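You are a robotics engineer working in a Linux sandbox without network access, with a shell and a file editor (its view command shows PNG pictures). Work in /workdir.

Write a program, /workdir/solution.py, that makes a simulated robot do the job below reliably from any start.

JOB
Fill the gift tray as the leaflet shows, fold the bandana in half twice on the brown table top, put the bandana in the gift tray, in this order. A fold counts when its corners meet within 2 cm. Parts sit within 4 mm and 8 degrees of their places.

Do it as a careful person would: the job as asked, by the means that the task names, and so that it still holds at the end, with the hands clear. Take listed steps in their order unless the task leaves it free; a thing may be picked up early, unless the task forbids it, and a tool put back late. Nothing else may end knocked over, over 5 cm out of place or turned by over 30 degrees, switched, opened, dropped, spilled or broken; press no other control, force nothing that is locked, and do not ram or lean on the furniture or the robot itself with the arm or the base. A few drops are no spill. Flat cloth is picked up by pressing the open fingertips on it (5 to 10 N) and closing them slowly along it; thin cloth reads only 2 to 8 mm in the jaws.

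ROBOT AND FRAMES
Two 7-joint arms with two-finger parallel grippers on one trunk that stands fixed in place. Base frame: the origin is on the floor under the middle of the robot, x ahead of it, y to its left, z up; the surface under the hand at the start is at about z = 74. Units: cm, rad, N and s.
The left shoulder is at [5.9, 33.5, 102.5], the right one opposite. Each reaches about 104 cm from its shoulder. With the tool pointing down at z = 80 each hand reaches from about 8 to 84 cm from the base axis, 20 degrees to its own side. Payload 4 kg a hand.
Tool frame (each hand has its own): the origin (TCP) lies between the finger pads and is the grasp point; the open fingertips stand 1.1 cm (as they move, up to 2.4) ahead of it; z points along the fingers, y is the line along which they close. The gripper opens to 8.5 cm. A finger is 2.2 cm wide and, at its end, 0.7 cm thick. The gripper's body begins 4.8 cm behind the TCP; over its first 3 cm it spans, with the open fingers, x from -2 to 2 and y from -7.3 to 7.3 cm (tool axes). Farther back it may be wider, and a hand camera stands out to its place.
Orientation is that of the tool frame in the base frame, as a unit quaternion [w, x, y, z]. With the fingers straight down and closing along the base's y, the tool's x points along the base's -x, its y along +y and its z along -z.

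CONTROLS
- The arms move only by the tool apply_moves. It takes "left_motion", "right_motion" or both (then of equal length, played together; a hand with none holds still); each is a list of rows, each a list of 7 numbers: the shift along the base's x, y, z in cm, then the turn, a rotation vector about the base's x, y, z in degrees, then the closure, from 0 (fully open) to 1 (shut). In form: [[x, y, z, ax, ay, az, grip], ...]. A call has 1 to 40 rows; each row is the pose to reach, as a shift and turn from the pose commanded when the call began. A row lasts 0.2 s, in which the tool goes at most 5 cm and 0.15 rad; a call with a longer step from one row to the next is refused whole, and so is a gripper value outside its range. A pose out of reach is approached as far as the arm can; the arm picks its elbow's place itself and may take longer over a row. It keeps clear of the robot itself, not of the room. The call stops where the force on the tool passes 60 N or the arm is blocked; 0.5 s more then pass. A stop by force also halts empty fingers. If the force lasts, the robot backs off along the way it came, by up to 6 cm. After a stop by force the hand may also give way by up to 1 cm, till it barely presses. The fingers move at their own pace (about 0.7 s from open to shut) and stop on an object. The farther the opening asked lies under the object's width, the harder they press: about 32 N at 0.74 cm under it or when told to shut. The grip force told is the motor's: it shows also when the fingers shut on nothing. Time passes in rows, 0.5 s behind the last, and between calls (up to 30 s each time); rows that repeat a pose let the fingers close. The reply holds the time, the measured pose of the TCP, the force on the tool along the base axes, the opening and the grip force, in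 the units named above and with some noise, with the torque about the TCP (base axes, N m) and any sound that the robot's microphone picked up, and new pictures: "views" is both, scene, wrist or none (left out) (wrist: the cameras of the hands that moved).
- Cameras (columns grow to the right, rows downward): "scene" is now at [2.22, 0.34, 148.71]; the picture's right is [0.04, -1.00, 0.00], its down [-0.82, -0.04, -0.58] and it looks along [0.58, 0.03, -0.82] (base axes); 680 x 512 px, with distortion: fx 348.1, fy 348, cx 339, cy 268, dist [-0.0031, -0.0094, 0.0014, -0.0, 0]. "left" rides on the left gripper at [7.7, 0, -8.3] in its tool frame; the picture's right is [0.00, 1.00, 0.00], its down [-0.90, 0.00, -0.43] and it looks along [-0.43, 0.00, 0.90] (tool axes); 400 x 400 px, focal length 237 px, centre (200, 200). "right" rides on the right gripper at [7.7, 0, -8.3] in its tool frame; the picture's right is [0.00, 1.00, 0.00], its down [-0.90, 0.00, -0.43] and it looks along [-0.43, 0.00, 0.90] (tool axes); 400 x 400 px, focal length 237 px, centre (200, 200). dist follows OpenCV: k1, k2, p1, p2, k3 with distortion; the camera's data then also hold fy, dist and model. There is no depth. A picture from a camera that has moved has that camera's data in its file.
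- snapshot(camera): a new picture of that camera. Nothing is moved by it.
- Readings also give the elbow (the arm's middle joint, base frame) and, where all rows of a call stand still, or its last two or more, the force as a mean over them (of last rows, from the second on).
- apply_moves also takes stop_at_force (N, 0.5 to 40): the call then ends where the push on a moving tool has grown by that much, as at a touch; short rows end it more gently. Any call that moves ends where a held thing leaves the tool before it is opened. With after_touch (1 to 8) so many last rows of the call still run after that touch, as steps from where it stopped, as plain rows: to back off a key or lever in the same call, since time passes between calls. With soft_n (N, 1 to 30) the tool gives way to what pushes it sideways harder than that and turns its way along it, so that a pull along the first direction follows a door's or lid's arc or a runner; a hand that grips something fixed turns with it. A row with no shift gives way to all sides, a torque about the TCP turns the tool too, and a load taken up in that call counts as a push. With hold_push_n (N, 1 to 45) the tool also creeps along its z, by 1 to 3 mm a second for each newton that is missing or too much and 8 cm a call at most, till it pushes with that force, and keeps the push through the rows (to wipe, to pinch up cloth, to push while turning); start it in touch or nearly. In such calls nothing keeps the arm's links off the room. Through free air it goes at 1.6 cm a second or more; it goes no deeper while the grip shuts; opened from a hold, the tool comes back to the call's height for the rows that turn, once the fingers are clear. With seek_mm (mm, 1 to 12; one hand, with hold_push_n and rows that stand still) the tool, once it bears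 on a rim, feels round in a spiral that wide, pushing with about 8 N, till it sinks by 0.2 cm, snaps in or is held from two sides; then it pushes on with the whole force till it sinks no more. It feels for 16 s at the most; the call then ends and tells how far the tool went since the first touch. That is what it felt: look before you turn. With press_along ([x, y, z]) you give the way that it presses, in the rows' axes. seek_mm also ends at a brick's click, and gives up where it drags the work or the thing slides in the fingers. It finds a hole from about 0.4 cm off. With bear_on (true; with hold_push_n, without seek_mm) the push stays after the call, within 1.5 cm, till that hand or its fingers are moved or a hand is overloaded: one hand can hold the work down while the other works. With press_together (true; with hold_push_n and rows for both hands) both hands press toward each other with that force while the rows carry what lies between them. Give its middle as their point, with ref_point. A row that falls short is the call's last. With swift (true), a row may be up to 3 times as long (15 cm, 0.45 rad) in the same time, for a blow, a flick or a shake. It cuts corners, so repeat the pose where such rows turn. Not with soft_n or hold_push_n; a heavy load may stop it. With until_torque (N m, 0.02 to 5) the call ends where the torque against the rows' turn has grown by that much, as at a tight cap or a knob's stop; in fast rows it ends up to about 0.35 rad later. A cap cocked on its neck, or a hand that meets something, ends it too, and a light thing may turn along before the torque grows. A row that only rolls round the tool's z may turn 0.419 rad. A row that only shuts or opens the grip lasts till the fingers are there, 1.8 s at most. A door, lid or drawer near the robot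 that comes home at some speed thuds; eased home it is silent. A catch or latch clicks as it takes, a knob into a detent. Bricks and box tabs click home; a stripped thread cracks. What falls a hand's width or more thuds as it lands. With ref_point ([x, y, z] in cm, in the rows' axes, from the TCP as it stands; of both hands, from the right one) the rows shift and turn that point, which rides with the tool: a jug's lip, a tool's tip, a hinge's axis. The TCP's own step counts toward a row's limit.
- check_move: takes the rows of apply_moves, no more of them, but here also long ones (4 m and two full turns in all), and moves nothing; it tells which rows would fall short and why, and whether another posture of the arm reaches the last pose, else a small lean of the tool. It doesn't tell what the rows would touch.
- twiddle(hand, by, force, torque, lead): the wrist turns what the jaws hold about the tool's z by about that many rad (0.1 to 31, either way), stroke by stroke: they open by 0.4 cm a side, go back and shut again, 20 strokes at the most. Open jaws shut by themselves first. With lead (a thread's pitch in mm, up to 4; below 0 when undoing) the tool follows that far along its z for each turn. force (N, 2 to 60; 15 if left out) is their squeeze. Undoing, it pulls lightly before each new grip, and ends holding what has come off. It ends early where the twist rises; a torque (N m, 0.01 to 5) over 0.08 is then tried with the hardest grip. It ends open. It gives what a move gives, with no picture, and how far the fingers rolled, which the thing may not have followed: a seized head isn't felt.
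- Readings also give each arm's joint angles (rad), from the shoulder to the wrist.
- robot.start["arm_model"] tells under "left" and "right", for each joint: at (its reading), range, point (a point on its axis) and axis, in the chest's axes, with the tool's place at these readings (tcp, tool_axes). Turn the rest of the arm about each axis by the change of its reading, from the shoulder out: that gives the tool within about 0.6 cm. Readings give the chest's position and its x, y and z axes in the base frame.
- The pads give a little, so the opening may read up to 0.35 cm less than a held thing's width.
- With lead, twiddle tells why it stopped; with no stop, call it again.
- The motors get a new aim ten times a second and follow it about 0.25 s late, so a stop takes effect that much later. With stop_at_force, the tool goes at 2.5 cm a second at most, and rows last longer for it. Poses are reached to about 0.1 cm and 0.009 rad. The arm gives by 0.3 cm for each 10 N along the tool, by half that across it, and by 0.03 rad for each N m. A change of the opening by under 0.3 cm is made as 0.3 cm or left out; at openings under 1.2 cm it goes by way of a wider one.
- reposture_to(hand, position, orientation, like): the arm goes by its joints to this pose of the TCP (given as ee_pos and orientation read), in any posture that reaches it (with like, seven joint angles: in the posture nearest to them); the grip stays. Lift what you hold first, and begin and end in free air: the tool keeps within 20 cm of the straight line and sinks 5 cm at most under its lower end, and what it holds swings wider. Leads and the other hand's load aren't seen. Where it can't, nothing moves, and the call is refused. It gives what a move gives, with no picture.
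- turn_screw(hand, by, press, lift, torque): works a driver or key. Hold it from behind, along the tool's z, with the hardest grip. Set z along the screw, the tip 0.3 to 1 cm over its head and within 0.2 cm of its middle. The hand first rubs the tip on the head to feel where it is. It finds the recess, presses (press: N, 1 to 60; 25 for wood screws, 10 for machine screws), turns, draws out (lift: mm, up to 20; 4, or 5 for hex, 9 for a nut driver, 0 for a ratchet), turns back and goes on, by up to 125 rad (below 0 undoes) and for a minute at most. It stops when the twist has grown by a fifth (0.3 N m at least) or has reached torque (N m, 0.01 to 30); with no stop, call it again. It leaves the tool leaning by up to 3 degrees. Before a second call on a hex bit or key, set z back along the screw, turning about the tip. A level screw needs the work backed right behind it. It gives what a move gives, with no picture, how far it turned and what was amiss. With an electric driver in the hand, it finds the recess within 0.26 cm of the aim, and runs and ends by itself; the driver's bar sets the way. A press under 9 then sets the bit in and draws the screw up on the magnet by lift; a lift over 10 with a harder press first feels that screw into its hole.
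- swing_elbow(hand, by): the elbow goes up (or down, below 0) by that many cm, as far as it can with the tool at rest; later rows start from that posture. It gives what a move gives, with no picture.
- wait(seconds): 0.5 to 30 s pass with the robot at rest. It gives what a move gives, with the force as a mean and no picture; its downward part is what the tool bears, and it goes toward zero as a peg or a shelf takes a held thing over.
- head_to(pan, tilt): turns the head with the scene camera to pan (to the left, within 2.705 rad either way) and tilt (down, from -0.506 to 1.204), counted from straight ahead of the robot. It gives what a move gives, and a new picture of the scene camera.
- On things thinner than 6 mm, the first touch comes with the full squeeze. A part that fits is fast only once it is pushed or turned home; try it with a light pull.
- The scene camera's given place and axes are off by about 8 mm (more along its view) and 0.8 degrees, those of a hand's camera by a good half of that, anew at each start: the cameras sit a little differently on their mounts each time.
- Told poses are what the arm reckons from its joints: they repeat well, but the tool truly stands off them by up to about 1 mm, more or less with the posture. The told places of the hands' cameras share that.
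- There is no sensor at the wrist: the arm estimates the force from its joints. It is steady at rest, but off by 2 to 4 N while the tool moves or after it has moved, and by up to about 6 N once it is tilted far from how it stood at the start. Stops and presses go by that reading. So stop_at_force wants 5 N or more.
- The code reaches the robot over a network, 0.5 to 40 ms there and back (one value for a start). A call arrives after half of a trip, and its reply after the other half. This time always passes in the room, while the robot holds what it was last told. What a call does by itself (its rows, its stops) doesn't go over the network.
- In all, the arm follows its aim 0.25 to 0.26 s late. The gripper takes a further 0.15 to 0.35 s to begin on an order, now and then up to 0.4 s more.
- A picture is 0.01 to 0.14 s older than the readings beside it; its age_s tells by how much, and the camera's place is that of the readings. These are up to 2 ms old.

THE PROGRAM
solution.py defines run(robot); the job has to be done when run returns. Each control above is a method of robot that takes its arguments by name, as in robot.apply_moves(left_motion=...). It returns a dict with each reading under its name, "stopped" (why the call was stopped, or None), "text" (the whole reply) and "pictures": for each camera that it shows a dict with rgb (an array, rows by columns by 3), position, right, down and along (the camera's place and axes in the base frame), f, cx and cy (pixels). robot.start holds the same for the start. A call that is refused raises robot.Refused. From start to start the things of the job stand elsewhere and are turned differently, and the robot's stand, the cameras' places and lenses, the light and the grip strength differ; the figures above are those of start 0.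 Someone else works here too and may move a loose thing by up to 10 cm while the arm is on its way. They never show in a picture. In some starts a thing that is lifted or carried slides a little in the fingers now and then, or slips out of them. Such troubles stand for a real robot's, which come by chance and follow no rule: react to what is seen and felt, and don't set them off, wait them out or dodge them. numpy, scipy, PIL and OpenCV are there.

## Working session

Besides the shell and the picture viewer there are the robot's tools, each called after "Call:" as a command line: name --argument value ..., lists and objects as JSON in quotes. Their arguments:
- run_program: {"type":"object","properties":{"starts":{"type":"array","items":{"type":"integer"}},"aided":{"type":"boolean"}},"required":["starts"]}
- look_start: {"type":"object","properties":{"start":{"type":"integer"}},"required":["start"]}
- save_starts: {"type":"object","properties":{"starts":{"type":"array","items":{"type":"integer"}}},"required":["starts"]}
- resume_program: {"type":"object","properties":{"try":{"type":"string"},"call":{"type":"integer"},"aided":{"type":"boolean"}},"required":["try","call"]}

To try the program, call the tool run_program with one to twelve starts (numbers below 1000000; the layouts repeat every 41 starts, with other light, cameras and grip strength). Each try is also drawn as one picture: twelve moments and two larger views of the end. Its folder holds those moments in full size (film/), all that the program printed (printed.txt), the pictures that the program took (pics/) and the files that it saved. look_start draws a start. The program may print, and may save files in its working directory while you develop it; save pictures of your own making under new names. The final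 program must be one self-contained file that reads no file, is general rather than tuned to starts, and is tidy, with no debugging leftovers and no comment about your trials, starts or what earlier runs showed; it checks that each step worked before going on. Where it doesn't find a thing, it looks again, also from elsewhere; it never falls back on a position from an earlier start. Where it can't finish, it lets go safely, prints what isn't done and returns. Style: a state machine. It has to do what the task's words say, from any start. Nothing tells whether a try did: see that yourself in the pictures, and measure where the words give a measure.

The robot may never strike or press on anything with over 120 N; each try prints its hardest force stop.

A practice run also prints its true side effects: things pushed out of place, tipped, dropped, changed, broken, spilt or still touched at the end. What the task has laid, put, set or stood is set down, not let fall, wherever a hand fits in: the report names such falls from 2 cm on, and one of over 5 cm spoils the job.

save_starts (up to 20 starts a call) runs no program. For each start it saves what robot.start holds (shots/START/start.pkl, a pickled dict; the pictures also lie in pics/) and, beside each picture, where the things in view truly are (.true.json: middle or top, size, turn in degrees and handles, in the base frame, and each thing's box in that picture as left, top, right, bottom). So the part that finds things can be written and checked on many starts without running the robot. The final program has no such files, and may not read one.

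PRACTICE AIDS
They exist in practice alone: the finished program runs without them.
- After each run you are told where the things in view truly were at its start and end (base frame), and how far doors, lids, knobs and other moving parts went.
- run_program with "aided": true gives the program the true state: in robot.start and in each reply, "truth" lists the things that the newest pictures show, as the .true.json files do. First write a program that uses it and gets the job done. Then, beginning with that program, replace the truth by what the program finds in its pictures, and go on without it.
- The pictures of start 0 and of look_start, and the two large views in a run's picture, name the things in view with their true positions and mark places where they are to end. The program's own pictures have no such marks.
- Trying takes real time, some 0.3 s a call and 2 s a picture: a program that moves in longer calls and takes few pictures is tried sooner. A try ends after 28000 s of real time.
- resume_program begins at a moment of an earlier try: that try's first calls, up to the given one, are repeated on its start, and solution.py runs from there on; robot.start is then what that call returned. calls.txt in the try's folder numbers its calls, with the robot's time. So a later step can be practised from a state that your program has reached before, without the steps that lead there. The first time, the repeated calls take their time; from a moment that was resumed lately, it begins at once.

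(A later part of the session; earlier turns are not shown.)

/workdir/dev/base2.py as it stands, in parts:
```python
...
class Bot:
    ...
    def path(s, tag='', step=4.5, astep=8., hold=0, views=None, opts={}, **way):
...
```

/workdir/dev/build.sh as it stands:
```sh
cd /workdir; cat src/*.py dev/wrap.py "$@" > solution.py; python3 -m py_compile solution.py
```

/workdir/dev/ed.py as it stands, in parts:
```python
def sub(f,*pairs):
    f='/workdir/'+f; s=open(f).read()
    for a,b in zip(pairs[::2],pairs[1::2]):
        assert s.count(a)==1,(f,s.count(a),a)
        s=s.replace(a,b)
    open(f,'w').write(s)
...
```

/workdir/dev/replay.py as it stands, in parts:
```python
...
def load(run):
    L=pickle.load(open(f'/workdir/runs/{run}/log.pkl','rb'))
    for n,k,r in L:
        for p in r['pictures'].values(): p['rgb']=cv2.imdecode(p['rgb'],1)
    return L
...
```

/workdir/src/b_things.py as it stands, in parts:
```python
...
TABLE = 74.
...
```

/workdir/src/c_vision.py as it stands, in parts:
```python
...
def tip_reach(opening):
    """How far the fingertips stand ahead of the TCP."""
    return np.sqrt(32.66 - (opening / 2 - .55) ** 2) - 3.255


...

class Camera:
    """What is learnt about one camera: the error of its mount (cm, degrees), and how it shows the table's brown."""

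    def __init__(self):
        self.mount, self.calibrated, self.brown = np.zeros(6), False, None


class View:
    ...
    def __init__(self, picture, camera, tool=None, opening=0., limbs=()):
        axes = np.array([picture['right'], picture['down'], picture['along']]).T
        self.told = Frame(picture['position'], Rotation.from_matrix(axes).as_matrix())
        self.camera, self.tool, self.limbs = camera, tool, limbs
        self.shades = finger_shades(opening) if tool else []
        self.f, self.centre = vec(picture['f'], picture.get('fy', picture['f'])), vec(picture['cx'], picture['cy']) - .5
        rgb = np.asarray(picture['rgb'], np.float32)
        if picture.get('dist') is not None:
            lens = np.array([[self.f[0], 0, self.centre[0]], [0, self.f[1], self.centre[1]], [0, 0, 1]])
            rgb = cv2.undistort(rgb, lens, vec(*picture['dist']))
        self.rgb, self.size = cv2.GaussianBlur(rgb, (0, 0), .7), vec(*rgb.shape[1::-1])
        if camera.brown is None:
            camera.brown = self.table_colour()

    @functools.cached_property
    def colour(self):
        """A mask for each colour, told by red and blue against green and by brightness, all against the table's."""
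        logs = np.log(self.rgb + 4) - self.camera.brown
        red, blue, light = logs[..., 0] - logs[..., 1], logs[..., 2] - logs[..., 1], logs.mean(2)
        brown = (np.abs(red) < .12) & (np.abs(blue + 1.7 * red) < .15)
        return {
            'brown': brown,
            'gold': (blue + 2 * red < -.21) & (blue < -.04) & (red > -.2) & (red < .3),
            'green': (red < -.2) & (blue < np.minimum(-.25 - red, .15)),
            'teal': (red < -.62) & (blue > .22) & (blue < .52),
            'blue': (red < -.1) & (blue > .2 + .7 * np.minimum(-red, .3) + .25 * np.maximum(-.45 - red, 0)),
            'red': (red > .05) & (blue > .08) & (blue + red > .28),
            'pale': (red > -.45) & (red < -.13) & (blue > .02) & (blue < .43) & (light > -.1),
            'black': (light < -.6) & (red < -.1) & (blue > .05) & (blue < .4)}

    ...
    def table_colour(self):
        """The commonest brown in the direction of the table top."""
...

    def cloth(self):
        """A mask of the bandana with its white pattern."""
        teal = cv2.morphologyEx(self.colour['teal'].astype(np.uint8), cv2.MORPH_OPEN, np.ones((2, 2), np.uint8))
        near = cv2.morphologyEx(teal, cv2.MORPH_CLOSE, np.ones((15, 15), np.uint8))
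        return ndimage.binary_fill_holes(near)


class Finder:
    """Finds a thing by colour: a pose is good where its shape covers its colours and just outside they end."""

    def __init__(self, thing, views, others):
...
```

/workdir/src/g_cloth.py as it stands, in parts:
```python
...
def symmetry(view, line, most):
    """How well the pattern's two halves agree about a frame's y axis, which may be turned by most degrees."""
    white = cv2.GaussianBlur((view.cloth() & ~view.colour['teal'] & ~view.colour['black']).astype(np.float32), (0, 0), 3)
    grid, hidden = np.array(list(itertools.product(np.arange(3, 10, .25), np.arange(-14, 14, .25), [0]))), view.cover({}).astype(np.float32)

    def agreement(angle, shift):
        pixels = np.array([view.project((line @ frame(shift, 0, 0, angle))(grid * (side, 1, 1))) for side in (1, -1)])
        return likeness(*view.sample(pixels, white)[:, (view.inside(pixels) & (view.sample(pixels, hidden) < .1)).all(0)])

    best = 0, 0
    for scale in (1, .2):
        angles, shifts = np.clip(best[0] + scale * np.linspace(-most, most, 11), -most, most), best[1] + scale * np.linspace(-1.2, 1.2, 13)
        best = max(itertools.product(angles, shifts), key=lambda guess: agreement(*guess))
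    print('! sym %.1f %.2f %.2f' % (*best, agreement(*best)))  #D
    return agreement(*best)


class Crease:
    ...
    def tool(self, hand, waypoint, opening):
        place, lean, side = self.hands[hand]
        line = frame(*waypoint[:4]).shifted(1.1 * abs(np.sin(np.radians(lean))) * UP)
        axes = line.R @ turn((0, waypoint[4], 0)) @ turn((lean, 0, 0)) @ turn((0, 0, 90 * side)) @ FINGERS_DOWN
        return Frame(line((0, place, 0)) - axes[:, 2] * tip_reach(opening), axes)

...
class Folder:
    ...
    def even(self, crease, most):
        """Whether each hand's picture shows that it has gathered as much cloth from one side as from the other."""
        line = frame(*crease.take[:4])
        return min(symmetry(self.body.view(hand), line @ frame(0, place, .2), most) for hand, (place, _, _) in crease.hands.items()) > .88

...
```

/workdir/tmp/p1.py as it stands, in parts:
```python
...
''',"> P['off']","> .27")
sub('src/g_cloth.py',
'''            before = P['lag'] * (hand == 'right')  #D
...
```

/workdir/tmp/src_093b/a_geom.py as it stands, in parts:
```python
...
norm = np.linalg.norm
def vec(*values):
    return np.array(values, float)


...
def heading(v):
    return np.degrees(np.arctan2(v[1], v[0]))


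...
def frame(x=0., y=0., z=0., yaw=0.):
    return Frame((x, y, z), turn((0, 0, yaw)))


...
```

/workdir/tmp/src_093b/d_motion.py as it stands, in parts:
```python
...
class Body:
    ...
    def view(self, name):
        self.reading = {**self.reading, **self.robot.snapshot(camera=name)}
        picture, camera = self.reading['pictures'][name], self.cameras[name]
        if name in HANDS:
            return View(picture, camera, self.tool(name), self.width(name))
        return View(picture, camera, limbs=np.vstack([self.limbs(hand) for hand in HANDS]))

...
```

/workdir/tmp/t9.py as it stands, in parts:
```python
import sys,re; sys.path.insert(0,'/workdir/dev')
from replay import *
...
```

```bash
cd /workdir; cat dev/ed.py; cat > tmp/e1.py <<'E'
import sys; sys.path.insert(0,'/workdir/dev')
from ed import *
sub('c_vision.py','''        self.rgb, self.size = cv2.GaussianBlur(rgb, (0, 0), .7), vec(*rgb.shape[1::-1])
        if camera.brown is None:
            camera.brown = self.table_colour()
''','''        self.rgb, self.size = cv2.GaussianBlur(rgb, (0, 0), .7), vec(*rgb.shape[1::-1])
''','''        logs = np.log(self.rgb + 4) - self.camera.brown
''','''        if self.camera.brown is None:
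            self.camera.brown = self.table_colour()
        logs = np.log(self.rgb + 4) - self.camera.brown
''','''    def cloth(self):
        """A mask of the bandana with its white pattern."""
        teal = cv2.morphologyEx(self.colour['teal'].astype(np.uint8), cv2.MORPH_OPEN, np.ones((2, 2), np.uint8))
        near = cv2.morphologyEx(teal, cv2.MORPH_CLOSE, np.ones((15, 15), np.uint8))
        return ndimage.binary_fill_holes(near)
''','''    def cloth(self):
        """A mask of the bandana with its white pattern."""
        return filled(self.colour['teal'])

    def pattern(self):
        """A mask of the white pattern in a picture from close over the bandana, where nothing else is so poor in red."""
        red, green, _ = np.moveaxis(self.rgb, 2, 0)
        teal = red < .7 * green
        return filled(teal) & ~teal & (red > .75 * np.median(green[teal]))
''','''class Camera:''','''def filled(mask):
    """A mask rid of specks, with its narrow gaps and its holes closed."""
    mask = cv2.morphologyEx(mask.astype(np.uint8), cv2.MORPH_OPEN, np.ones((2, 2), np.uint8))
    return ndimage.binary_fill_holes(cv2.morphologyEx(mask, cv2.MORPH_CLOSE, np.ones((15, 15), np.uint8)))


class Camera:''')
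sub('g_cloth.py',"(view.cloth() & ~view.colour['teal'] & ~view.colour['black']).astype(np.float32)","view.pattern().astype(np.float32)")
E
python3 tmp/e1.py; sh dev/build.sh; cat tmp/t9.py; sed -n 1,72p dev/wrap.py
```

```text
def sub(f,*pairs):
    f='/workdir/'+f; s=open(f).read()
    for a,b in zip(pairs[::2],pairs[1::2]):
        assert s.count(a)==1,(f,s.count(a),a)
        s=s.replace(a,b)
    open(f,'w').write(s)
def between(f,a,b,new):
    f='/workdir/'+f; s=open(f).read(); assert s.count(a)==1,(s.count(a),a); i=s.index(a); j=s.index(b,i+1) if b else len(s)
    open(f,'w').write(s[:i]+new+s[j:])
import sys,re; sys.path.insert(0,'/workdir/dev')
from replay import *
ims=[]
for run in sys.argv[1:]:
    L=load(run); last=None
    for i,(n,k,r) in enumerate(L):
        if n=='apply_moves' and 'right_motion' in k and len(k['right_motion'])>=14 and k['right_motion'][0][6]<.45 and k['right_motion'][-1][6]==1 and r['right_ee_pos'][2]<79:
            im=[x[2]['pictures']['right']['rgb'][:,:,::-1] for x in L[i+1:i+3] if x[1].get('camera')=='right'][0].copy()
            cv2.putText(im,f"{run} {r['right_gripper_width']}",(5,20),0,.6,(255,255,255),2); ims.append(cv2.resize(im,(330,330)))
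while len(ims)%5: ims.append(0*ims[0])
cv2.imwrite('/workdir/tmp/m.png',np.vstack([np.hstack(ims[i:i+5]) for i in range(0,len(ims),5)]))


# ---- development only
import pickle, time, traceback, sys
np.set_printoptions(precision=2, suppress=True, linewidth=200)
NM={'gift tray':'tray','divider bar':'divider','velvet insert':'insert','hand cream pot':'pot','gold scarf ring':'gold ring','silver scarf ring':'silver ring','leaflet':'leaflet','bandana':'bandana',**{c+' miniature':c for c in POCKET_X}}
class Logged:
    def __init__(s, robot):
        s.r=robot; s.log=[]; s.truth={}; s.start=robot.start; s.Refused=robot.Refused; s.n=0; s.f=open('calls.log','w'); s.keep('start',{},robot.start); s.t0=time.time()
    def keep(s,name,kw,rep):
        for t in rep.get('truth',[]):
            if 'top' not in t: s.truth[NM.get(t['name'],t['name'])]=t
        r=dict(rep); r['pictures']={k:{**p,'rgb':cv2.imencode('.png',np.asarray(p['rgb']))[1]} for k,p in rep.get('pictures',{}).items()}
        s.log.append((name,kw,r))
    def __getattr__(s,name):
        def call(**kw):
            rep=getattr(s.r,name)(**kw); s.keep(name,kw,rep); s.n+=1
            line=f"{s.n} {name[:5]} t{rep.get('time_s',0):.1f} r{time.time()-s.t0:.0f} "+' '.join(f'{k}={v}' for k,v in kw.items() if 'motion' not in k)
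            for h in HANDS:
                if h+'_motion' in kw and h+'_ee_pos' in rep: line+=f" {h[0]}[{len(kw[h+'_motion'])}] {np.array(rep[h+'_ee_pos'])} F{rep[h+'_force']} w{rep[h+'_gripper_width']} g{rep[h+'_grasp_force']} q{np.round(rep[h+'_joint angles'],1)[[2,5,6]]}"
            if name=='reposture_to': line=line[:30]+str(np.array(rep[kw['hand']+'_joint angles']))
            s.f.write(line+' '+str(rep.get('stopped') or '')[:90]+'\n'); s.f.flush()
            return rep
        return call
class Tee:
    def __init__(s,f): s.f=f; s.o=sys.stdout
    def write(s,t): s.f.write(t)
    def flush(s): s.f.flush()
def compare(scene,truth):
    for t,p in scene.placed.items():
        if t.name in truth and t.name!='leaflet':
            u=truth[t.name]; per=360/len(t.spins)
            print('  err',t.name,(p.p[:2]-u['centre'][:2]),round((heading(p.R[:,0])-u['yaw']+per/2)%per-per/2,1) if per>20 else '')
def audit():
    T=LOG.truth
    try:
        fr=lambda n: frame(*T[n]['centre'],T[n]['yaw']); out=[]
        for n in PARTS:
            s=SEATS[n]; H={'divider':1.8,'insert':3.3,'pot':1.6,'gold ring':.7,'silver ring':.7}.get(n,2.5)
            host=frame(*T[s.host]['centre'][:2],TABLE+(.4 if s.host=='insert' else 0),T[s.host]['yaw']); e=(host@s.pose).inv(T[n]['centre'])-H*UP
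            if norm(e)>.15 or n=='insert': out.append(n+' '+' '.join('%.2f'%x for x in e))
        c=np.array(T['bandana']['own_corners']); b=frame(*T['tray']['centre'][:2],TABLE,T['tray']['yaw']).inv(T['bandana']['centre'])
        print('! END',*out,'| cloth %.1f'%norm(c[:,None]-c[None],axis=2).max(),'at',fm(b[:2]-(0,BED_Y)),'top',T['bandana']['top_z'],'real %d'%(time.time()-LOG.t0))
    except KeyError: pass
_run=globals().get('run')
def run(robot):
    global LOG
    LOG=Logged(robot); out=sys.stdout; sys.stdout=Tee(LOG.f); end='ok'
    try: (globals().get('exp') or _run)(LOG)
    except Exception: end=traceback.format_exc().strip().split('\n')[-1][-200:]; traceback.print_exc(file=sys.stdout)
    finally:
        audit()
        sys.stdout=out; pickle.dump(LOG.log,open('log.pkl','wb')); LOG.f.close()
        print(end[:100]); print('\n'.join(l for l in open('calls.log').read().split('\n') if l.startswith('! END') or l.startswith('! GAVE'))[-400:])
P={}
STATES={}
def keep_state(job,name):
    sc,F=job.scene,job.folder
    if F is None: return
    STATES[LOG.n]=dict(name=name,placed={t.name:(p.p,p.R) for t,p in sc.placed.items()},hosts={t.name:h.name for t,h in sc.hosts.items()},cams={n:(c.mount,c.calibrated,c.brown) for n,c in job.body.cameras.items()},
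        scene={k:getattr(sc,k) for k in ('table','cloth_outline','cloth_middle','table_spots','home') if hasattr(sc,k)},folder=(F.place,F.leading,F.folds),job=(job.drawn,job.stowed),asked=dict(job.body.asked),truth=dict(LOG.truth)) if LOG.n not in STATES else STATES[LOG.n]
    pickle.dump(STATES,open('states.pkl','wb'))
def fm(v): return ' '.join('%.1f'%x for x in v)
def probe(tag,crease=0):
    """truth of the bandana's corners: along the heading from them to the cloth's middle"""
    if 'truth' not in LOG.start and 'bandana' not in LOG.truth: return
    LOG.snapshot(camera='scene' if tag=='hang' else 'right'); t=LOG.truth['bandana']; c=np.array(t['own_corners']); d=norm(c[:,None]-c[None],axis=2)
    order=np.argsort(c[:,2]); w=[[r for _,_,r in LOG.log if 'left_gripper_width' in r][-1][h+'_gripper_width'] for h in HANDS]
    if d.max()>20:
        pairs=sorted([(d[i,j],i,j) for i in range(4) for j in range(i)])[:2]
        print('!',tag,'pairs',*['%.1f(%s)'%(x,fm(c[i]-c[j])) for x,i,j in pairs],'top',t['top_z'],*[x for x in w if x<2])
    else: q=(c-c.mean(0))@frame(yaw=crease+180).R; print('!',tag,'%.1f'%d.max(),'al',fm(q[:,0]),'sd',fm(q[:,1]),*(['z',fm(q[:,2])] if np.ptp(q[:,2])>.6 else []),'top',t['top_z'],*[x for x in w if x<2])Traceback (most recent call last):
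  File "/workdir/tmp/e1.py", line 3, in <module>
    sub('c_vision.py','''        self.rgb, self.size = cv2.GaussianBlur(rgb, (0, 0), .7), vec(*rgb.shape[1::-1])
    ~~~^^^^^^^^^^^^^^^^^^^^^^^^^^^^^^^^^^^^^^^^^^^^^^^^^^^^^^^^^^^^^^^^^^^^^^^^^^^^^^^^^^^^^^^^^^^^^^^^^^^^^^^^^
            if camera.brown is None:
            ^^^^^^^^^^^^^^^^^^^^^^^^
    ...<25 lines>...
    
    
    class Camera:''')
    ^^^^^^^^^^^^^^^^^
  File "/workdir/dev/ed.py", line 2, in sub
    f='/workdir/'+f; s=open(f).read()
                       ~~~~^^^
FileNotFoundError: [Errno 2] No such file or directory: '/workdir/c_vision.py'
```

```bash
cd /workdir; sed -i "s#sub('c_vision.py'#sub('src/c_vision.py'#; s#sub('g_cloth.py'#sub('src/g_cloth.py'#" tmp/e1.py; python3 tmp/e1.py; sh dev/build.sh
cat > tmp/l3.py <<'E'
import sys,glob; sys.path.insert(0,'/workdir/tmp')
from t6 import *
import t6,io,contextlib
ims=[]
for run in sys.argv[1:]:
    L=load(run); S=pickle.load(open(f'/workdir/runs/{run}/states.pkl','rb')); st=S[max(S)]
    idx=[i for i in range(len(L)) if L[i][0]=='snapshot' and L[i][1].get('camera')=='left']
    out=[]
    for i in idx:
        vs=[view(L,j,st) for j in (i,i+1)]
        tips=[v.tool((0,0,tip_reach(0))) for v in vs]
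        first=norm(tips[0]-tips[1])>20
        for v,t in zip(vs,tips):
            line=frame(*t[:2],TABLE+.3,heading(tips[0]-tips[1])+90)
            b=io.StringIO()
            with contextlib.redirect_stdout(b): s=symmetry(v,line,4 if first else 2)
            out.append(b.getvalue()[6:-1])
            if s<.9: ims.append(np.vstack([np.clip(v.rgb,0,255).astype(np.uint8)[:,:,::-1],np.dstack([v.pattern()*255]*3).astype(np.uint8)]))
    print(run,' | '.join(out))
if ims: cv2.imwrite('/workdir/tmp/m.png',np.hstack(ims[:5]))
E
python3 tmp/l3.py $(cd runs; ls -d 092* 093* 11*)
```

```text
092_start14 
092_start2 1.6 0.28 0.95 | -1.8 0.12 0.93 | -1.0 1.44 0.99 | -0.3 0.00 0.97
092_start21 
092_start4 1.3 0.00 0.92 | -1.8 0.28 0.94 | -0.9 -0.08 0.98 | 0.8 -0.04 0.93
093_start48 1.6 0.44 0.89 | -1.4 -1.44 0.94 | -0.6 0.28 0.97 | 0.1 0.04 0.98
093_start50 2.1 0.96 0.97 | -1.9 0.12 0.96 | -0.2 0.00 0.93 | -1.2 0.12 1.00
093_start55 1.8 -0.16 0.90 | -1.0 1.44 0.97 | 0.1 -0.20 0.99 | 0.0 -0.04 1.00
093_start57 1.9 -0.04 0.94 | -1.6 1.44 0.97 | 0.3 0.08 0.95 | 0.2 -0.04 1.00
093_start62 1.4 0.36 0.95 | -1.6 -0.04 0.94 | -0.6 0.40 0.97 | 0.4 -0.12 0.99
093_start66 
110_start103 1.8 0.24 0.88 | -1.4 1.44 0.98 | -0.6 0.28 0.93 | -0.6 0.12 1.00
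110_start47 1.4 -0.36 0.94 | -1.8 1.44 0.99 | -0.6 -0.52 0.98 | -0.3 0.08 0.99
111_start111 1.6 0.32 0.92 | -1.6 -0.04 0.93 | 0.2 1.44 0.98 | 0.6 -0.08 0.99
111_start41 1.6 -0.04 0.89 | -1.8 1.44 0.98 | -0.1 0.00 0.93 | -0.3 0.08 1.00
111_start74 1.4 0.20 0.88 | -1.6 1.32 0.98 | 1.8 0.24 0.96 | -2.1 -0.04 0.97 | 0.6 0.16 0.91 | 0.5 -0.12 0.99
111_start99 2.1 0.24 0.92 | -1.4 1.44 0.98 | 2.2 0.24 0.98 | -2.1 0.08 0.97 | 2.2 0.32 0.96 | -1.8 1.32 0.97 | 2.2 0.24 0.98 | -2.1 0.16 0.95 | 0.0 0.12 0.95 | -0.4 0.12 0.87 | -1.8 0.00 0.99 | -2.0 0.24 0.94 | -2.0 1.36 0.94 | -2.0 0.24 0.43 | -2.0 1.12 0.79 | -2.0 0.00 0.98
```

View /workdir/tmp/m.png

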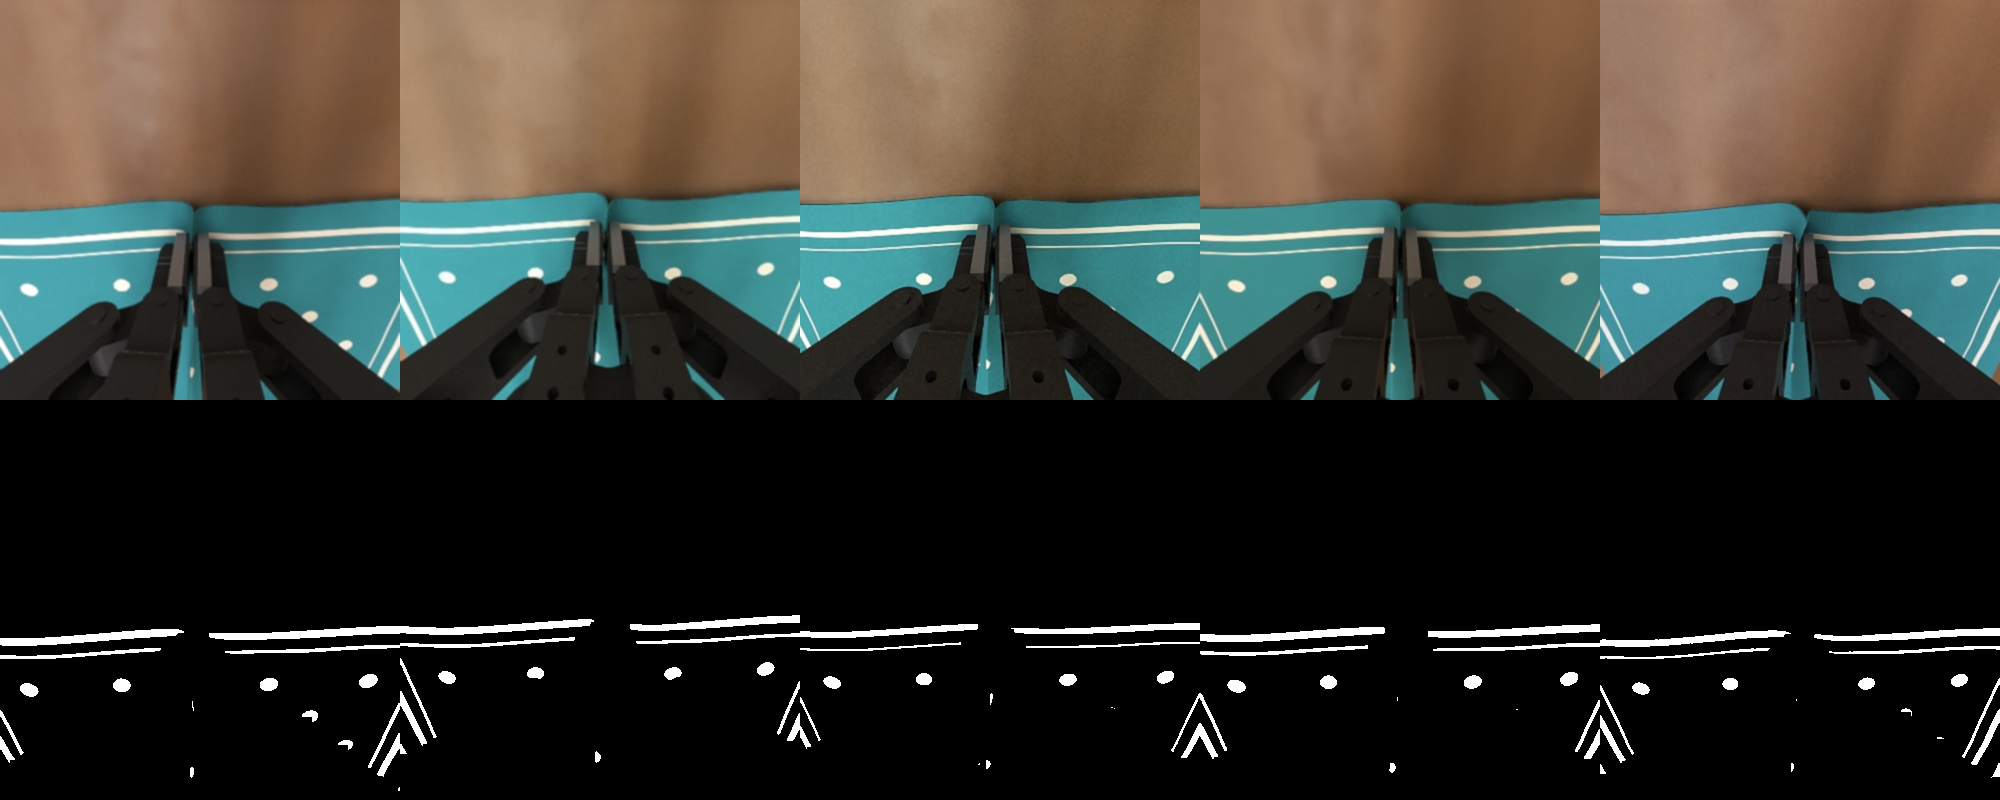

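```bash
cd /workdir; sed -i 's/crease.hands.items()) > .88/crease.hands.items()) > .8/' src/g_cloth.py; cat src/f_parts.py
```

```text
# ---------------------------------------------------------------- handling the parts

PAD_DEPTH = .9                                      # a part is held this far behind the fingertips
EASY_REACH = 68.                                    # from the shoulder, with the fingers straight down
SLACK, RELEASE = 1.6, 1.1                           # how much wider than a part the fingers open to take and to leave it
WALL_OPENING = 1.8                                  # their opening over a wall of the tray


class Seat:
    """Where a part belongs: its host, its pose there, how deep it goes in and how far above the floor it is let go."""

    def __init__(self, host, pose, depth, early=0.):
        self.host, self.pose, self.depth, self.early = host, pose, depth, early


SEATS = {
    'divider': Seat('tray', frame(0, SLOT_Y, TRAY_WALL), TRAY_HEIGHT - TRAY_WALL),
    'insert': Seat('tray', frame(0, INSERT_Y, TRAY_WALL), TRAY_HEIGHT - TRAY_WALL, early=1.1),   # no finger fits beside it
    **{name: Seat('insert', frame(x, 0, INSERT_TOP - POCKET_DEPTH), POCKET_DEPTH) for name, x in POCKET_X.items()},
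    'pot': Seat('insert', frame(WELL_X, 0, INSERT_TOP - WELL_DEPTH), WELL_DEPTH),
    'gold ring': Seat('insert', frame(PEG_X, 0, INSERT_TOP), PEG_TOP - INSERT_TOP),
    'silver ring': Seat('insert', frame(PEG_X, 0, INSERT_TOP + RING_HEIGHT), PEG_TOP - INSERT_TOP - RING_HEIGHT)}


def lead_in(name, attempt):
    """The poses by which a part passes the rim of its seat, from where its foot is level with that rim."""
    if name == 'divider':
        # One end, then the other, sweeps across its slot as it sinks; the first end is kept against its wall.
        end, poses = vec(-10.45, 0, 0), []
        for t in np.linspace(0, 1, 37):
            poses.append(Frame((.2, .22 * np.sin(6 * np.pi * t), .25 - .8 * t), turn((0, -3, 0))))
        for t in np.linspace(0, 1, 37):
            poses.append(Frame((-.2 - .2 * t, 0, -.55 - .1 * t), turn((0, 2.4 * (t - 1), (.9 + .3 * attempt) * np.sin(6 * np.pi * t)))))
        return [Frame(end) @ pose @ Frame(-end) for pose in poses]
    if name == 'insert':
        # Its outer edge dips in first and is laid against the wall, which leaves the other one clear of the ribs.
        edge = vec(0, 2.8, 0)
        return [Frame(edge + (0, y, z), turn((roll, 0, 0))) @ Frame(-edge)
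                for y, z, roll in ((-.15, 1, -6), (-.15, -.3, -6), (.35, -.35, -6), (.45, -.8, 0))]
    aside = towards(135 * attempt) * min(.04 * attempt, .16)
    return [Frame(aside + z * UP) for z in (.4, -.5)]


# Where a part may be gripped: the point between the pads, the line they close along, the width, and a cost.
ALONG, ACROSS = vec(1, 0, 0), vec(0, 1, 0)
GRIPS = {
    'divider': [((x, 0, z), ACROSS, 1.2, cost + z - 1.9) for x, cost in ((-2.2, 0), (-4.5, 1), (2.5, 2.5), (5, 3.5)) for z in (1.9, 2.6)],
    'insert': [((x, 0, z), side * ACROSS, 5.6, abs(x) / 3 + 3.65 - z) for x in (0, 2, -2, 4, -4) for z in (3.65, 2.5) for side in (1, -1)],
    **dict.fromkeys(POCKET_X, [((0, 0, 2.85), ACROSS, 1.6, 0), ((0, 0, 3.15), ACROSS, 1.6, .5),
                               ((0, 0, 2), ACROSS, 1.6, 1), ((0, 0, 2.4), ALONG, 2.4, 1.5)]),
    'pot': [((0, 0, 2.75), ACROSS, 3.2, 0), ((0, 0, 3.05), ACROSS, 3.2, .7), ((0, 0, 1.9), ACROSS, 3.2, 1)],
    **dict.fromkeys(('gold ring', 'silver ring'), [((0, 0, 1.15), ACROSS, 2.6, 0), ((0, 0, 1.45), ACROSS, 2.6, .8),
                                                   ((0, 0, 1.7), ACROSS, 2.6, 2)])}


AS_TAKEN, SLID = ((.2, .06, .04), (.4, .5, .5)), ((.04, .06, .5), (.4, 2, .5))   # how a part may sit in the fingers


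class Plan:
    """How a part is taken and where it goes: the tool in the part's frame at either end, and the spin of the part."""

    def __init__(self, thing, width, hold, taking, spin, goal):
        self.thing, self.width, self.hold, self.taking, self.spin, self.goal = thing, width, hold, taking, spin, goal
        self.final = False                          # whether the goal is the part's seat
        self.squeeze = 0 if thing.name == 'divider' else width - .35    # the others are held gently: the insert would crush
        self.opening = min(width + SLACK + angle_between(hold.R[:, 1], taking.R[:, 1]) / 25, WIDE_OPEN)


class Planner:
    """Chooses how the right hand grips a thing so that it can both take it and leave it."""

    def __init__(self, body, scene):
        self.body, self.scene, self.arm = body, scene, body.arms['right']

    def strain(self, tool):
        """How awkward a tool pose is for the arm."""
        lean, span = angle_between(tool.R[:, 2], -UP), max(self.arm.span(tool), self.arm.span(tool.shifted(7 * UP)))
        if lean > 52 or span > ARM_SPAN[1] or self.arm.span(tool) < ARM_SPAN[0]:
            return np.inf
        twist = (heading(-tool.R[:, 0]) - self.arm.bearing(tool.p)) % 360 - 180
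        return (lean / 18) ** 2 + (twist / 140) ** 4 + max(span - 68, 0) / 3

    def room(self, thing, pose, tool, openings):
        """How far the hand stays from the table and from other things as it goes in and out."""
        fingers, rest = (np.vstack(group) for group in zip(*map(hand_points, openings)))
        points = tool(np.vstack([fingers, rest]))
        swept = np.vstack([points, points + 2 * UP, points + 4.5 * UP, points - 2.5 * tool.R[:, 2], points - 5 * tool.R[:, 2]])
        return min(self.scene.clearance(swept, thing), thing.distance(tool(rest), pose).min()), points[:, 2].min() - TABLE

    def crowding(self, *grasp):
        beside, below = self.room(*grasp)
        return .25 / beside if min(beside, below) > .12 else np.inf

    def holds(self, thing):
        """The ways to hold a thing: cost, the tool in the thing's frame, and the width between the pads."""
        upright = self.scene.placed[thing].R[2, 2] > .8
        for (point, closing, width, cost), back in itertools.product(GRIPS[thing.name], (0,) if upright else (0, .5, 1)):
            for angle in (0, 10, -10, 20, -20, 30, -30, 45, -45, 60, -60, 90, -90, 120, -120, 135, -135, 180):
                fingers = turn(closing * angle) @ -UP
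                axes = np.c_[np.cross(closing, fingers), closing, fingers]
                yield cost + back, Frame(point + fingers * (PAD_DEPTH - back - tip_reach(width)), axes), width
        if thing.name == 'insert':
            # At the end of the arm's reach the fingers lean across it: one lies on its upper edge, the other's tip on its side.
            for x, side, skew in itertools.product((0, 3, -3), (1, -1), (10, -10, 18, -18)):
                axes = turn((skew, 0, 0)) @ frame(yaw=90 - 90 * side).R @ FINGERS_DOWN
                down = PAD_DEPTH + 5.6 * np.sin(np.radians(abs(skew)))
                tips = vec(x, -2.8 * np.sign(skew), INSERT_TOP - down)
                width = 5.6 * np.cos(np.radians(skew)) + down * np.sin(np.radians(abs(skew)))
                yield 2 + abs(x) / 3, Frame(tips + axes @ (0, side * np.sign(skew) * width / 2, -tip_reach(width)), axes), width

    def takings(self, thing, hold, width):
        """The tool poses that lead to a hold, with their costs: the narrow divider squares itself to leaning fingers."""
        pivot = Frame((0, 0, tip_reach(width) - PAD_DEPTH))
        return [(hold @ pivot.turned((skew, 0, 0)) @ pivot.inv, 2 * bool(skew) + abs(skew) / 8)
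                for skew in ((0, 12, -12, 22, -22, 32, -32) if thing.name == 'divider' else (0,))]

    def devise(self, thing, goals):
        """The easiest plan that takes a part to one of the goals (pose, cost); None if there is none."""
        pose, queue, order = self.scene.placed[thing], [], itertools.count()
        for cost, hold, width in self.holds(thing):
            picks = sorted(((c + self.strain(pose @ frame(yaw=spin) @ taking), spin, taking) for spin in thing.spins
                            for taking, c in self.takings(thing, hold, width)), key=lambda entry: entry[0])
            if picks[0][0] < np.inf:
                places = sorted(((c + 1.5 * self.strain(goal @ hold), goal) for goal, c in goals), key=lambda entry: entry[0])
                heapq.heappush(queue, (cost + picks[0][0] + places[0][0], next(order), (cost, hold, width, picks, places)))
        tried = 0
        while queue and queue[0][0] < np.inf and tried < 60:
            total, _, entry = heapq.heappop(queue)
            if isinstance(entry, Plan):
                tried += 1
                if self.body.can_go('right', self.way_of(entry)):
                    print('  plan', thing.name, round(total, 1), entry.hold.p, 'lean', *[s.lean for s in self.stances(entry)], 'yaw', *[round(s.yaw) for s in self.stances(entry)])  #D
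                    return entry
                continue
            cost, hold, width, picks, places = entry
            places = [(c + self.crowding(thing, goal, goal @ hold, (width, width + RELEASE)), goal) for c, goal in places[:16] if c < np.inf]
            for c, spin, taking in picks[:16] if min(c for c, _ in places) < np.inf else []:
                plans = [(d, Plan(thing, width, hold, taking, spin, goal)) for d, goal in places if c + d < np.inf]
                if plans:
                    c += self.crowding(thing, pose, pose @ frame(yaw=spin) @ taking, (width, plans[0][1].opening))
                for d, plan in plans:
                    take, leave = self.stances(plan)
                    heapq.heappush(queue, (cost + c + d + abs(take.yaw - leave.yaw) / 400, next(order), plan))
        return None

    def stances(self, plan):
        taken = self.scene.placed[plan.thing] @ frame(yaw=plan.spin)
        return self.arm.stance(taken @ plan.taking, plan.opening), self.arm.stance(plan.goal @ plan.hold, plan.squeeze)

    def way_of(self, plan):
        take, leave = self.stances(plan)
        before = take.but(by=-7 * take.tool.R[:, 2])
        return self.scene.way(self.body.stance('right'), before) + [take] + self.scene.way(take, leave)

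    def seat_goals(self, thing):
        seat = SEATS[thing.name]
        pose = (self.scene.placed[self.scene.things[seat.host]] @ seat.pose).shifted(seat.early * UP)
        return [(pose @ frame(yaw=spin), 0) for spin in thing.spins]

    def free_goals(self, thing, rest=Frame()):
        """Free places in easy reach, on the table or in the tray, where a part may stand to be gripped anew."""
        scene, goals = self.scene, []
        spots = np.vstack([scene.table_spots, scene.placed[scene.tray]((0, BED_Y, 0))])
        for spot, z in zip(spots, scene.floor(spots)):
            cost = (norm((spot - self.arm.shoulder)[:2]) - 52) ** 2 / 80
            for yaw in range(0, 360, 30) if cost < 3 and scene.clearance(at_height(spot, TABLE + 2)[None], thing) > 2.9 else ():
                pose = frame(spot[0], spot[1], z, yaw) @ rest
                points = pose(thing.points[::3])
                room = scene.clearance(at_level(points, TABLE + 2.5), thing)
                if room > 1.5 and scene.on_bare_table(points):
                    goals.append((pose, cost + 6 / room))
        return sorted(goals, key=lambda goal: goal[1])[:72]


class Handler(Planner):
    """Picks and places rigid things with the right hand."""

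    def __init__(self, body, scene):
        super().__init__(body, scene)
        self.plan = self.grip = None                # grip: the held part in the tool frame
        self.tray_home = None                       # where the tray stood before the hand first moved it

    def take(self, plan):
        """Looks at the part once more from close by, and grips it. False if it has to be planned anew."""
        body, scene, thing = self.body, self.scene, plan.thing
        take, expected = self.stances(plan)[0], scene.placed[thing]
        scene.travel('right', take.but(by=-7 * take.tool.R[:, 2]))
        scene.update(body.view('right'), thing)
        pose = scene.placed.get(thing)
        if pose is None or norm(pose.p - expected.p) > .7 or norm(turn_of(pose.R @ expected.R.T)) > 8:
            return False
        pose = pose @ frame(yaw=plan.spin)
        take = Stance.of(pose @ plan.taking, take.yaw, take.opening)
        body.move('right', take.but(by=-4 * take.tool.R[:, 2]))
        body.go({'right': [take]}, step=.5, rest=1, stop_at_force=7)
        tool = body.tool('right')
        if norm(tool.p - take.p) < .45:
            body.grip('right', plan.squeeze)
        print('  take', tool.p - take.p, 'width', body.width('right'), body.reading['right_grasp_force'])  #D
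        if not body.holds('right') or abs(body.width('right') - plan.width + .1) > .35:
            self.let_go(plan.opening, -take.tool.R[:, 2])
            return False
        squared = tool @ plan.taking.inv @ plan.hold
        self.plan, self.grip = plan, Frame(squared.inv(pose.p) * (1, 0, 1) + plan.hold.inv.p * ACROSS, plan.hold.R.T)
        return True

    def lift(self):
        del self.scene.placed[self.plan.thing]
        self.body.move('right', self.body.stance('right').but(by=1.5 * UP), step=.75)

    def let_go(self, opening, away=UP):
        self.body.grip('right', opening)
        self.grip, stance = None, self.body.stance('right')
        self.body.move('right', stance.but(by=2.5 * away), stance.but(by=7 * away), step=2, rest=1)

    def inspect(self, view, suspect=False):
        """Measures how the part sits in the fingers: as it was, or slid down or swung about the pads since."""
        thing, tool, pose = self.plan.thing, view.tool, view.tool @ self.grip
        if not self.body.holds('right'):
            raise Trouble(f'the {thing.name} has slipped from the fingers')
        axes = np.c_[np.cross(tool.R[:, 1], UP), tool.R[:, 1], UP]
        levelled = thing.name == 'divider'          # its swing hardly shows, and is taken out by touch

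        def fitted(start, play):
            placed = {**self.scene.placed, thing: start}
            shifts, turns = play[0], np.multiply(play[1], (1, .05 if levelled else 1, 1))
            return (*fit([view], placed, {thing: (start, freedom(shifts, turns, axes))})[thing], placed[thing])

        best = fitted(pose @ frame(divider_slip(view, pose)) if levelled else pose, AS_TAKEN)
        if not levelled and (suspect or best[1] < .52 or norm(best[2].p - pose.p) > .25):
            pads = tool @ Frame((0, 0, tip_reach(self.plan.width) - PAD_DEPTH))
            starts = [((pads @ Frame(R=turn((0, swing, 0))) @ pads.inv @ pose).shifted(-drop * UP), abs(swing) + 10 * drop)
                      for swing in (0, 7, -7, 16, -16, 28, -28) for drop in (0, .45, .9)]
            fits = [(fitted(start, SLID), change) for start, change in starts]
            slid = max(fits, key=lambda entry: entry[0][0] * (1 - entry[1] / 150))[0]
            print('  slid?', best[:2], slid[:2])  #D
            best = slid if slid[0] > best[0] else best
        grip = self.grip  #D
        if best[1] > .55:
            self.grip = tool.inv @ best[2]
        print('  held', best[0], round(best[1], 2), self.grip.p - grip.p, turn_of(self.grip.R @ grip.R.T))  #D

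    def measure(self, host, suspect=False):
        """Fits the held part and its host in the same picture, so that the camera's errors drop out."""
        scene, view = self.scene, self.body.view('right')
        self.inspect(view, suspect)
        placed = {**scene.placed, self.plan.thing: view.tool @ self.grip}
        agreeing, share = fit([view], placed, {host: (placed[host], freedom((.3, .3, .05), (.1, .1, 2)))})[host]
        print('  host', agreeing, round(share, 2), placed[host].p - scene.placed[host].p, turn_of(placed[host].R @ scene.placed[host].R.T))  #D
        if agreeing >= 20 and share > .65:
            scene.put(host, placed[host])
        return share > .5

    def stance_for(self, pose):
        """The stance that has the held part at this pose."""
        return Stance.of(pose @ self.grip.inv, self.arm.stance(self.plan.goal @ self.plan.hold, 0).yaw, self.plan.squeeze)

    def touch_down(self, pose, force=6):
        """Lowers the held part on a pose until it bears. Tells how far above that pose it then is."""
        goal = self.stance_for(pose)
        self.body.go({'right': [goal.but(by=-.5 * UP)]}, step=.25, stop_at_force=force)
        return self.body.tool('right').p[2] - goal.p[2]

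    def felt(self, short):
        """Takes note that the held part hangs lower than was thought."""
        self.grip = self.grip.shifted(self.body.tool('right').R.T @ (-short * UP))

    def can_leave(self, goal):
        tool, width = goal @ self.grip.inv, self.plan.width
        return self.strain(tool) < np.inf and min(self.room(self.plan.thing, goal, tool, (width, width + RELEASE))) > -.12

    def set_down(self):
        """Stands the held part on a free place."""
        scene, plan, thing = self.scene, self.plan, self.plan.thing
        self.body.move('right', self.body.stance('right').but(z=CRUISE), rest=1)
        self.inspect(self.body.view('right'))
        goals = sorted(self.free_goals(thing), key=lambda goal: goal[1] + self.strain(goal[0] @ self.grip.inv))
        for plan.goal in sorted([plan.goal] * (not plan.final) + [goal for goal, _ in goals], key=lambda goal: not self.can_leave(goal)):
            above = self.stance_for(plan.goal.shifted(2.5 * UP))
            if self.body.can_go('right', scene.way(self.body.stance('right'), above)):
                scene.travel('right', above)
                short = self.touch_down(plan.goal)
                print('! set down', thing.name, plan.goal.p, round(short, 2))  #D
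                scene.placed[thing] = plan.goal
                return self.let_go(min(plan.width + SLACK, WIDE_OPEN))
        raise Trouble(f'there is no place to set the {thing.name} down')

    def level_divider(self, spin):
        """Presses the divider on the tray's end wall, which swings it level in the fingers and tells how low it hangs."""
        wall = self.scene.placed[self.scene.tray] @ frame(0, (TRAY_SIZE[1] - TRAY_WALL) / 2, TRAY_HEIGHT) @ spin
        self.grip = Frame(self.grip.p, self.plan.hold.R.T)
        self.scene.travel('right', self.stance_for(wall.shifted(4 * UP)))
        short = self.touch_down(wall.shifted(-.8 * UP), 18) - .8
        print('  level', round(short, 2), self.body.reading['right_force'])  #D
        self.felt(np.clip(short + .05, -.5, .5))

    def steering(self, thing):
        """How a small part is moved aside as it sinks: against the arm's give, and so that it takes the insert to its place."""
        tray, off = self.scene.placed[self.scene.tray], self.misfit(self.scene.insert)[0][0]
        return -tray.R[:, 0] * np.clip(off, -.25, .25) * ('ring' not in thing.name) - .1 * level(self.body.tool('right').p - self.arm.shoulder)

    def seat(self):
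        """Carries the held part to its seat and sets it in. False if it is still held, and needs another grip."""
        body, scene, plan = self.body, self.scene, self.plan
        thing, seat = plan.thing, SEATS[plan.thing.name]
        host = scene.things[seat.host]
        spin, small = Frame(R=(scene.placed[host] @ seat.pose).R.T @ plan.goal.R), host is scene.insert
        first_grip = self.grip

        def from_rim(pose):
            return (scene.placed[host] @ seat.pose).shifted(seat.depth * UP) @ spin @ pose

        for attempt in range(7 if small else 3):
            if thing.name == 'divider':
                if not attempt:
                    scene.travel('right', self.stance_for(from_rim(frame(z=10))))
                    self.measure(host)
                self.level_divider(spin)
            if not (attempt and small):
                scene.travel('right', self.stance_for(from_rim(frame(z=4 if small else 10))))
                if not self.measure(host, attempt > 0):
                    raise Trouble(f'the {host.name} is not where it was')
            body.move('right', self.stance_for(from_rim(frame(z=1.5 if small else 2.5))), step=2, rest=1)
            if small:
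                self.measure(host, attempt % 4 > 1)
            if not self.can_leave(from_rim(frame(z=seat.early - seat.depth))):
                print('! cannot leave', thing.name)  #D
                return False
            way = [self.stance_for(from_rim(pose)) for pose in lead_in(thing.name, attempt)]
            aside = (way[-1].p - self.stance_for(from_rim(Frame())).p) * (1, 1, 0)
            steer = self.steering(thing) if small else 0
            bottom = from_rim(frame(z=seat.early - seat.depth)).shifted(aside + steer)
            if body.go({'right': way[:1]}, step=.4, rest=1, stop_at_force=6) or \
                    body.go({'right': way[1:]}, step=.15, stop_at_force=6 if small else 14):
                short = body.tool('right').p[2] - self.stance_for(bottom).p[2]
            else:
                short = self.touch_down(bottom.shifted(.5 * bool(seat.early) * UP)) + .5 * bool(seat.early)
                if .3 < short < .8:
                    short = self.touch_down(bottom.shifted(.5 * UP), 9) + .5
            print('  seat', thing.name, round(short, 2), body.reading['right_force'])  #D
            if short < .7:
                scene.put(host, scene.placed[host].shifted(steer + .1 * level(bottom.p - self.arm.shoulder) if small else .7 * aside))
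                scene.placed[thing], scene.hosts[thing] = scene.placed[host] @ seat.pose @ spin, host
                self.let_go(plan.width + RELEASE)
                return True
            print('! rim', thing.name, attempt, round(short, 2))  #D
            if small and short > seat.depth - .1:
                self.felt(short - seat.depth + .05)
            if attempt == 3:
                self.grip = first_grip
            body.move('right', self.stance_for(from_rim(frame(z=1.5 if small else 4))), step=1)
        return False

    def misfit(self, thing):
        """How far a part is off its seat, in the seat's axes, and by how many degrees it is turned or tipped from it."""
        seat = SEATS[thing.name]
        miss = (self.scene.placed[self.scene.things[seat.host]] @ seat.pose).inv @ self.scene.placed[thing]
        return miss.p, min(norm(turn_of(miss.R @ frame(yaw=spin).R)) for spin in thing.spins) * (len(thing.spins) < 3)

    def sits(self, thing, views):
        """Whether one of the pictures shows a part in its seat."""
        scene, expected = self.scene, self.scene.placed[thing]
        for view in views:
            if scene.hosts[thing] is scene.insert:
                scene.confirm(scene.tray, view, strict=True)
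            scene.confirm(scene.hosts[thing], view)
            if scene.confirm(thing, view):
                shift, angle = self.misfit(thing)
                print('  sits', thing.name, shift, round(angle, 1))  #D
                if abs(shift[1]) < .3 and (angle < 1.5 if thing.name == 'divider' else angle < 8 and abs(shift[0]) < .6):
                    return True
                scene.put(thing, expected)
        return False

    def looks_at(self, thing):
        """Pictures of a part that has just been left: from where the hand is, which won't do for the divider, and from the sides."""
        stance = self.body.stance('right')
        yaw = stance.yaw - self.arm.bearing(stance.p)
        if thing.name != 'divider':
            yield self.body.view('right')
        for spin in sorted((90, -90), key=lambda spin: abs(yaw + spin - 180)):
            yield self.scene.look(self.scene.placed[thing].p, 17, (yaw + spin) % 360)

    def centre_insert(self):
        """Slides the insert to its place, by a part that sits in it."""
        scene = self.scene
        for thing in [scene.things[name] for name in ('pot', *POCKET_X)]:
            plan = self.devise(thing, [(scene.placed[thing] @ frame(yaw=spin), 0) for spin in thing.spins])
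            if plan and self.take(plan):
                shift = -1.2 * self.misfit(scene.insert)[0][0] * scene.placed[scene.tray].R[:, 0]
                self.body.move('right', self.body.stance('right').but(by=shift), step=.1, rest=1)
                scene.put(scene.insert, scene.placed[scene.insert].shifted(shift))
                return self.let_go(plan.width + RELEASE)

    # ---- the tray

    def tray_way(self, goal):
        """The poses by which the tray slides to a goal; None if something is in its way."""
        scene, pose = self.scene, self.scene.placed[self.scene.tray]
        way = [pose.shifted(t * (goal.p - pose.p)).turned(t * turn_of(goal.R @ pose.R.T)) for t in np.linspace(0, 1, 7)]
        room = [scene.clearance(step(scene.tray.edges[:, :3]), scene.tray, *scene.riders(scene.tray)) for step in way]
        return way if min(room) > min(2, room[0] - .1) else None

    def nearer_poses(self):
        """Poses of the tray that bring all its places into easy reach, the nearest first; none if they are in reach."""
        pose = self.scene.placed[self.scene.tray]
        places = pose([(POCKET_X['yellow'], INSERT_Y, 0), (PEG_X, INSERT_Y, 0)])

        def excess(shift):
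            return norm((places + shift - self.arm.shoulder)[:, :2], axis=1).max() - EASY_REACH

        shifts = [length * towards(angle) for length in range(1, 17) for angle in range(100, 261, 10) if excess(0) > 1.5]
        return [pose.shifted(shift) for shift in sorted(shifts, key=lambda s: norm(s) + 4 * max(excess(s), 0))]

    def turned_poses(self):
        """Poses of the tray that are turned and shifted from its own, the nearest first."""
        changes = sorted(itertools.product(range(-90, 91, 15), range(-12, 17, 4)), key=lambda change: abs(change[0]) + 4 * abs(change[1]))
        return [self.scene.placed[self.scene.tray].turned(angle * UP).shifted(vec(x, 0, 0)) for angle, x in changes[1:]]

    def wall_grips(self, way):
        """The hand's stances along a way of the tray, for each grip on a wall that will do, the easiest first."""
        tray, half, options = self.scene.tray, (np.array(TRAY_SIZE) - TRAY_WALL) / 2, []
        grips = [((side * half[0], y), 90) for side in (-1, 1) for y in (-10, -5, 0)]
        grips += [((x, side * half[1]), 0) for side in (-1, 1) for x in (-6, 0, 6)]
        for (point, yaw), flip, lean in itertools.product(grips, (0, 180), (0, 25, -25)):
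            axes = frame(yaw=yaw + flip).R @ turn((0, lean, 0)) @ FINGERS_DOWN
            tools = [pose @ Frame(vec(*point, 1.6) - axes[:, 2] * tip_reach(0), axes) for pose in way]
            lever = norm(np.cross(tools[0].p - way[0].p, way[-1].p - way[0].p)) / max(norm(way[-1].p - way[0].p), 5)
            cost = self.strain(tools[0]) + self.strain(tools[-1]) + lever / 4
            if cost < np.inf:
                stances = [self.arm.stance(tools[0], 0)]
                for tool in tools[1:]:
                    stances.append(Stance.of(tool, stances[-1].yaw, 0))
                options.append((cost + self.crowding(tray, way[0], tools[0], (WALL_OPENING,)), stances))
        return [stances for cost, stances in sorted(options, key=lambda option: option[0]) if cost < np.inf]

    def slide_tray(self, goals):
        """Takes the tray by a wall and slides it over the table, to the first of the goals that it can get to."""
        body, scene, pose = self.body, self.scene, self.scene.placed[self.scene.tray]
        for way in itertools.islice(filter(None, map(self.tray_way, goals)), 8):
            for stances in self.wall_grips(way):
                take = stances[0].but(opening=WALL_OPENING)
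                if not body.can_go('right', scene.way(body.stance('right'), take.but(by=7 * UP)) + stances):
                    continue
                scene.travel('right', take.but(by=7 * UP))
                if not scene.confirm(scene.tray, body.view('right')):
                    raise Trouble('the tray is not where it was')
                body.move('right', take.but(by=3 * UP))
                if not body.go({'right': [take]}, step=.5, stop_at_force=7):
                    self.tray_home = self.tray_home or pose
                    body.grip('right', 0)
                    body.go({'right': stances[1:]}, step=.8, rest=1)
                    now = body.stance('right')
                    scene.put(scene.tray, min(zip(way, stances), key=lambda step: norm(step[1].p - now.p))[0])
                    print('! slid', pose.p[:2], round(heading(pose.R[:, 0])), way[-1].p[:2], round(heading(way[-1].R[:, 0])), now.lean)  #D
                return self.let_go(WALL_OPENING)
        raise Trouble('the tray cannot be moved')
```

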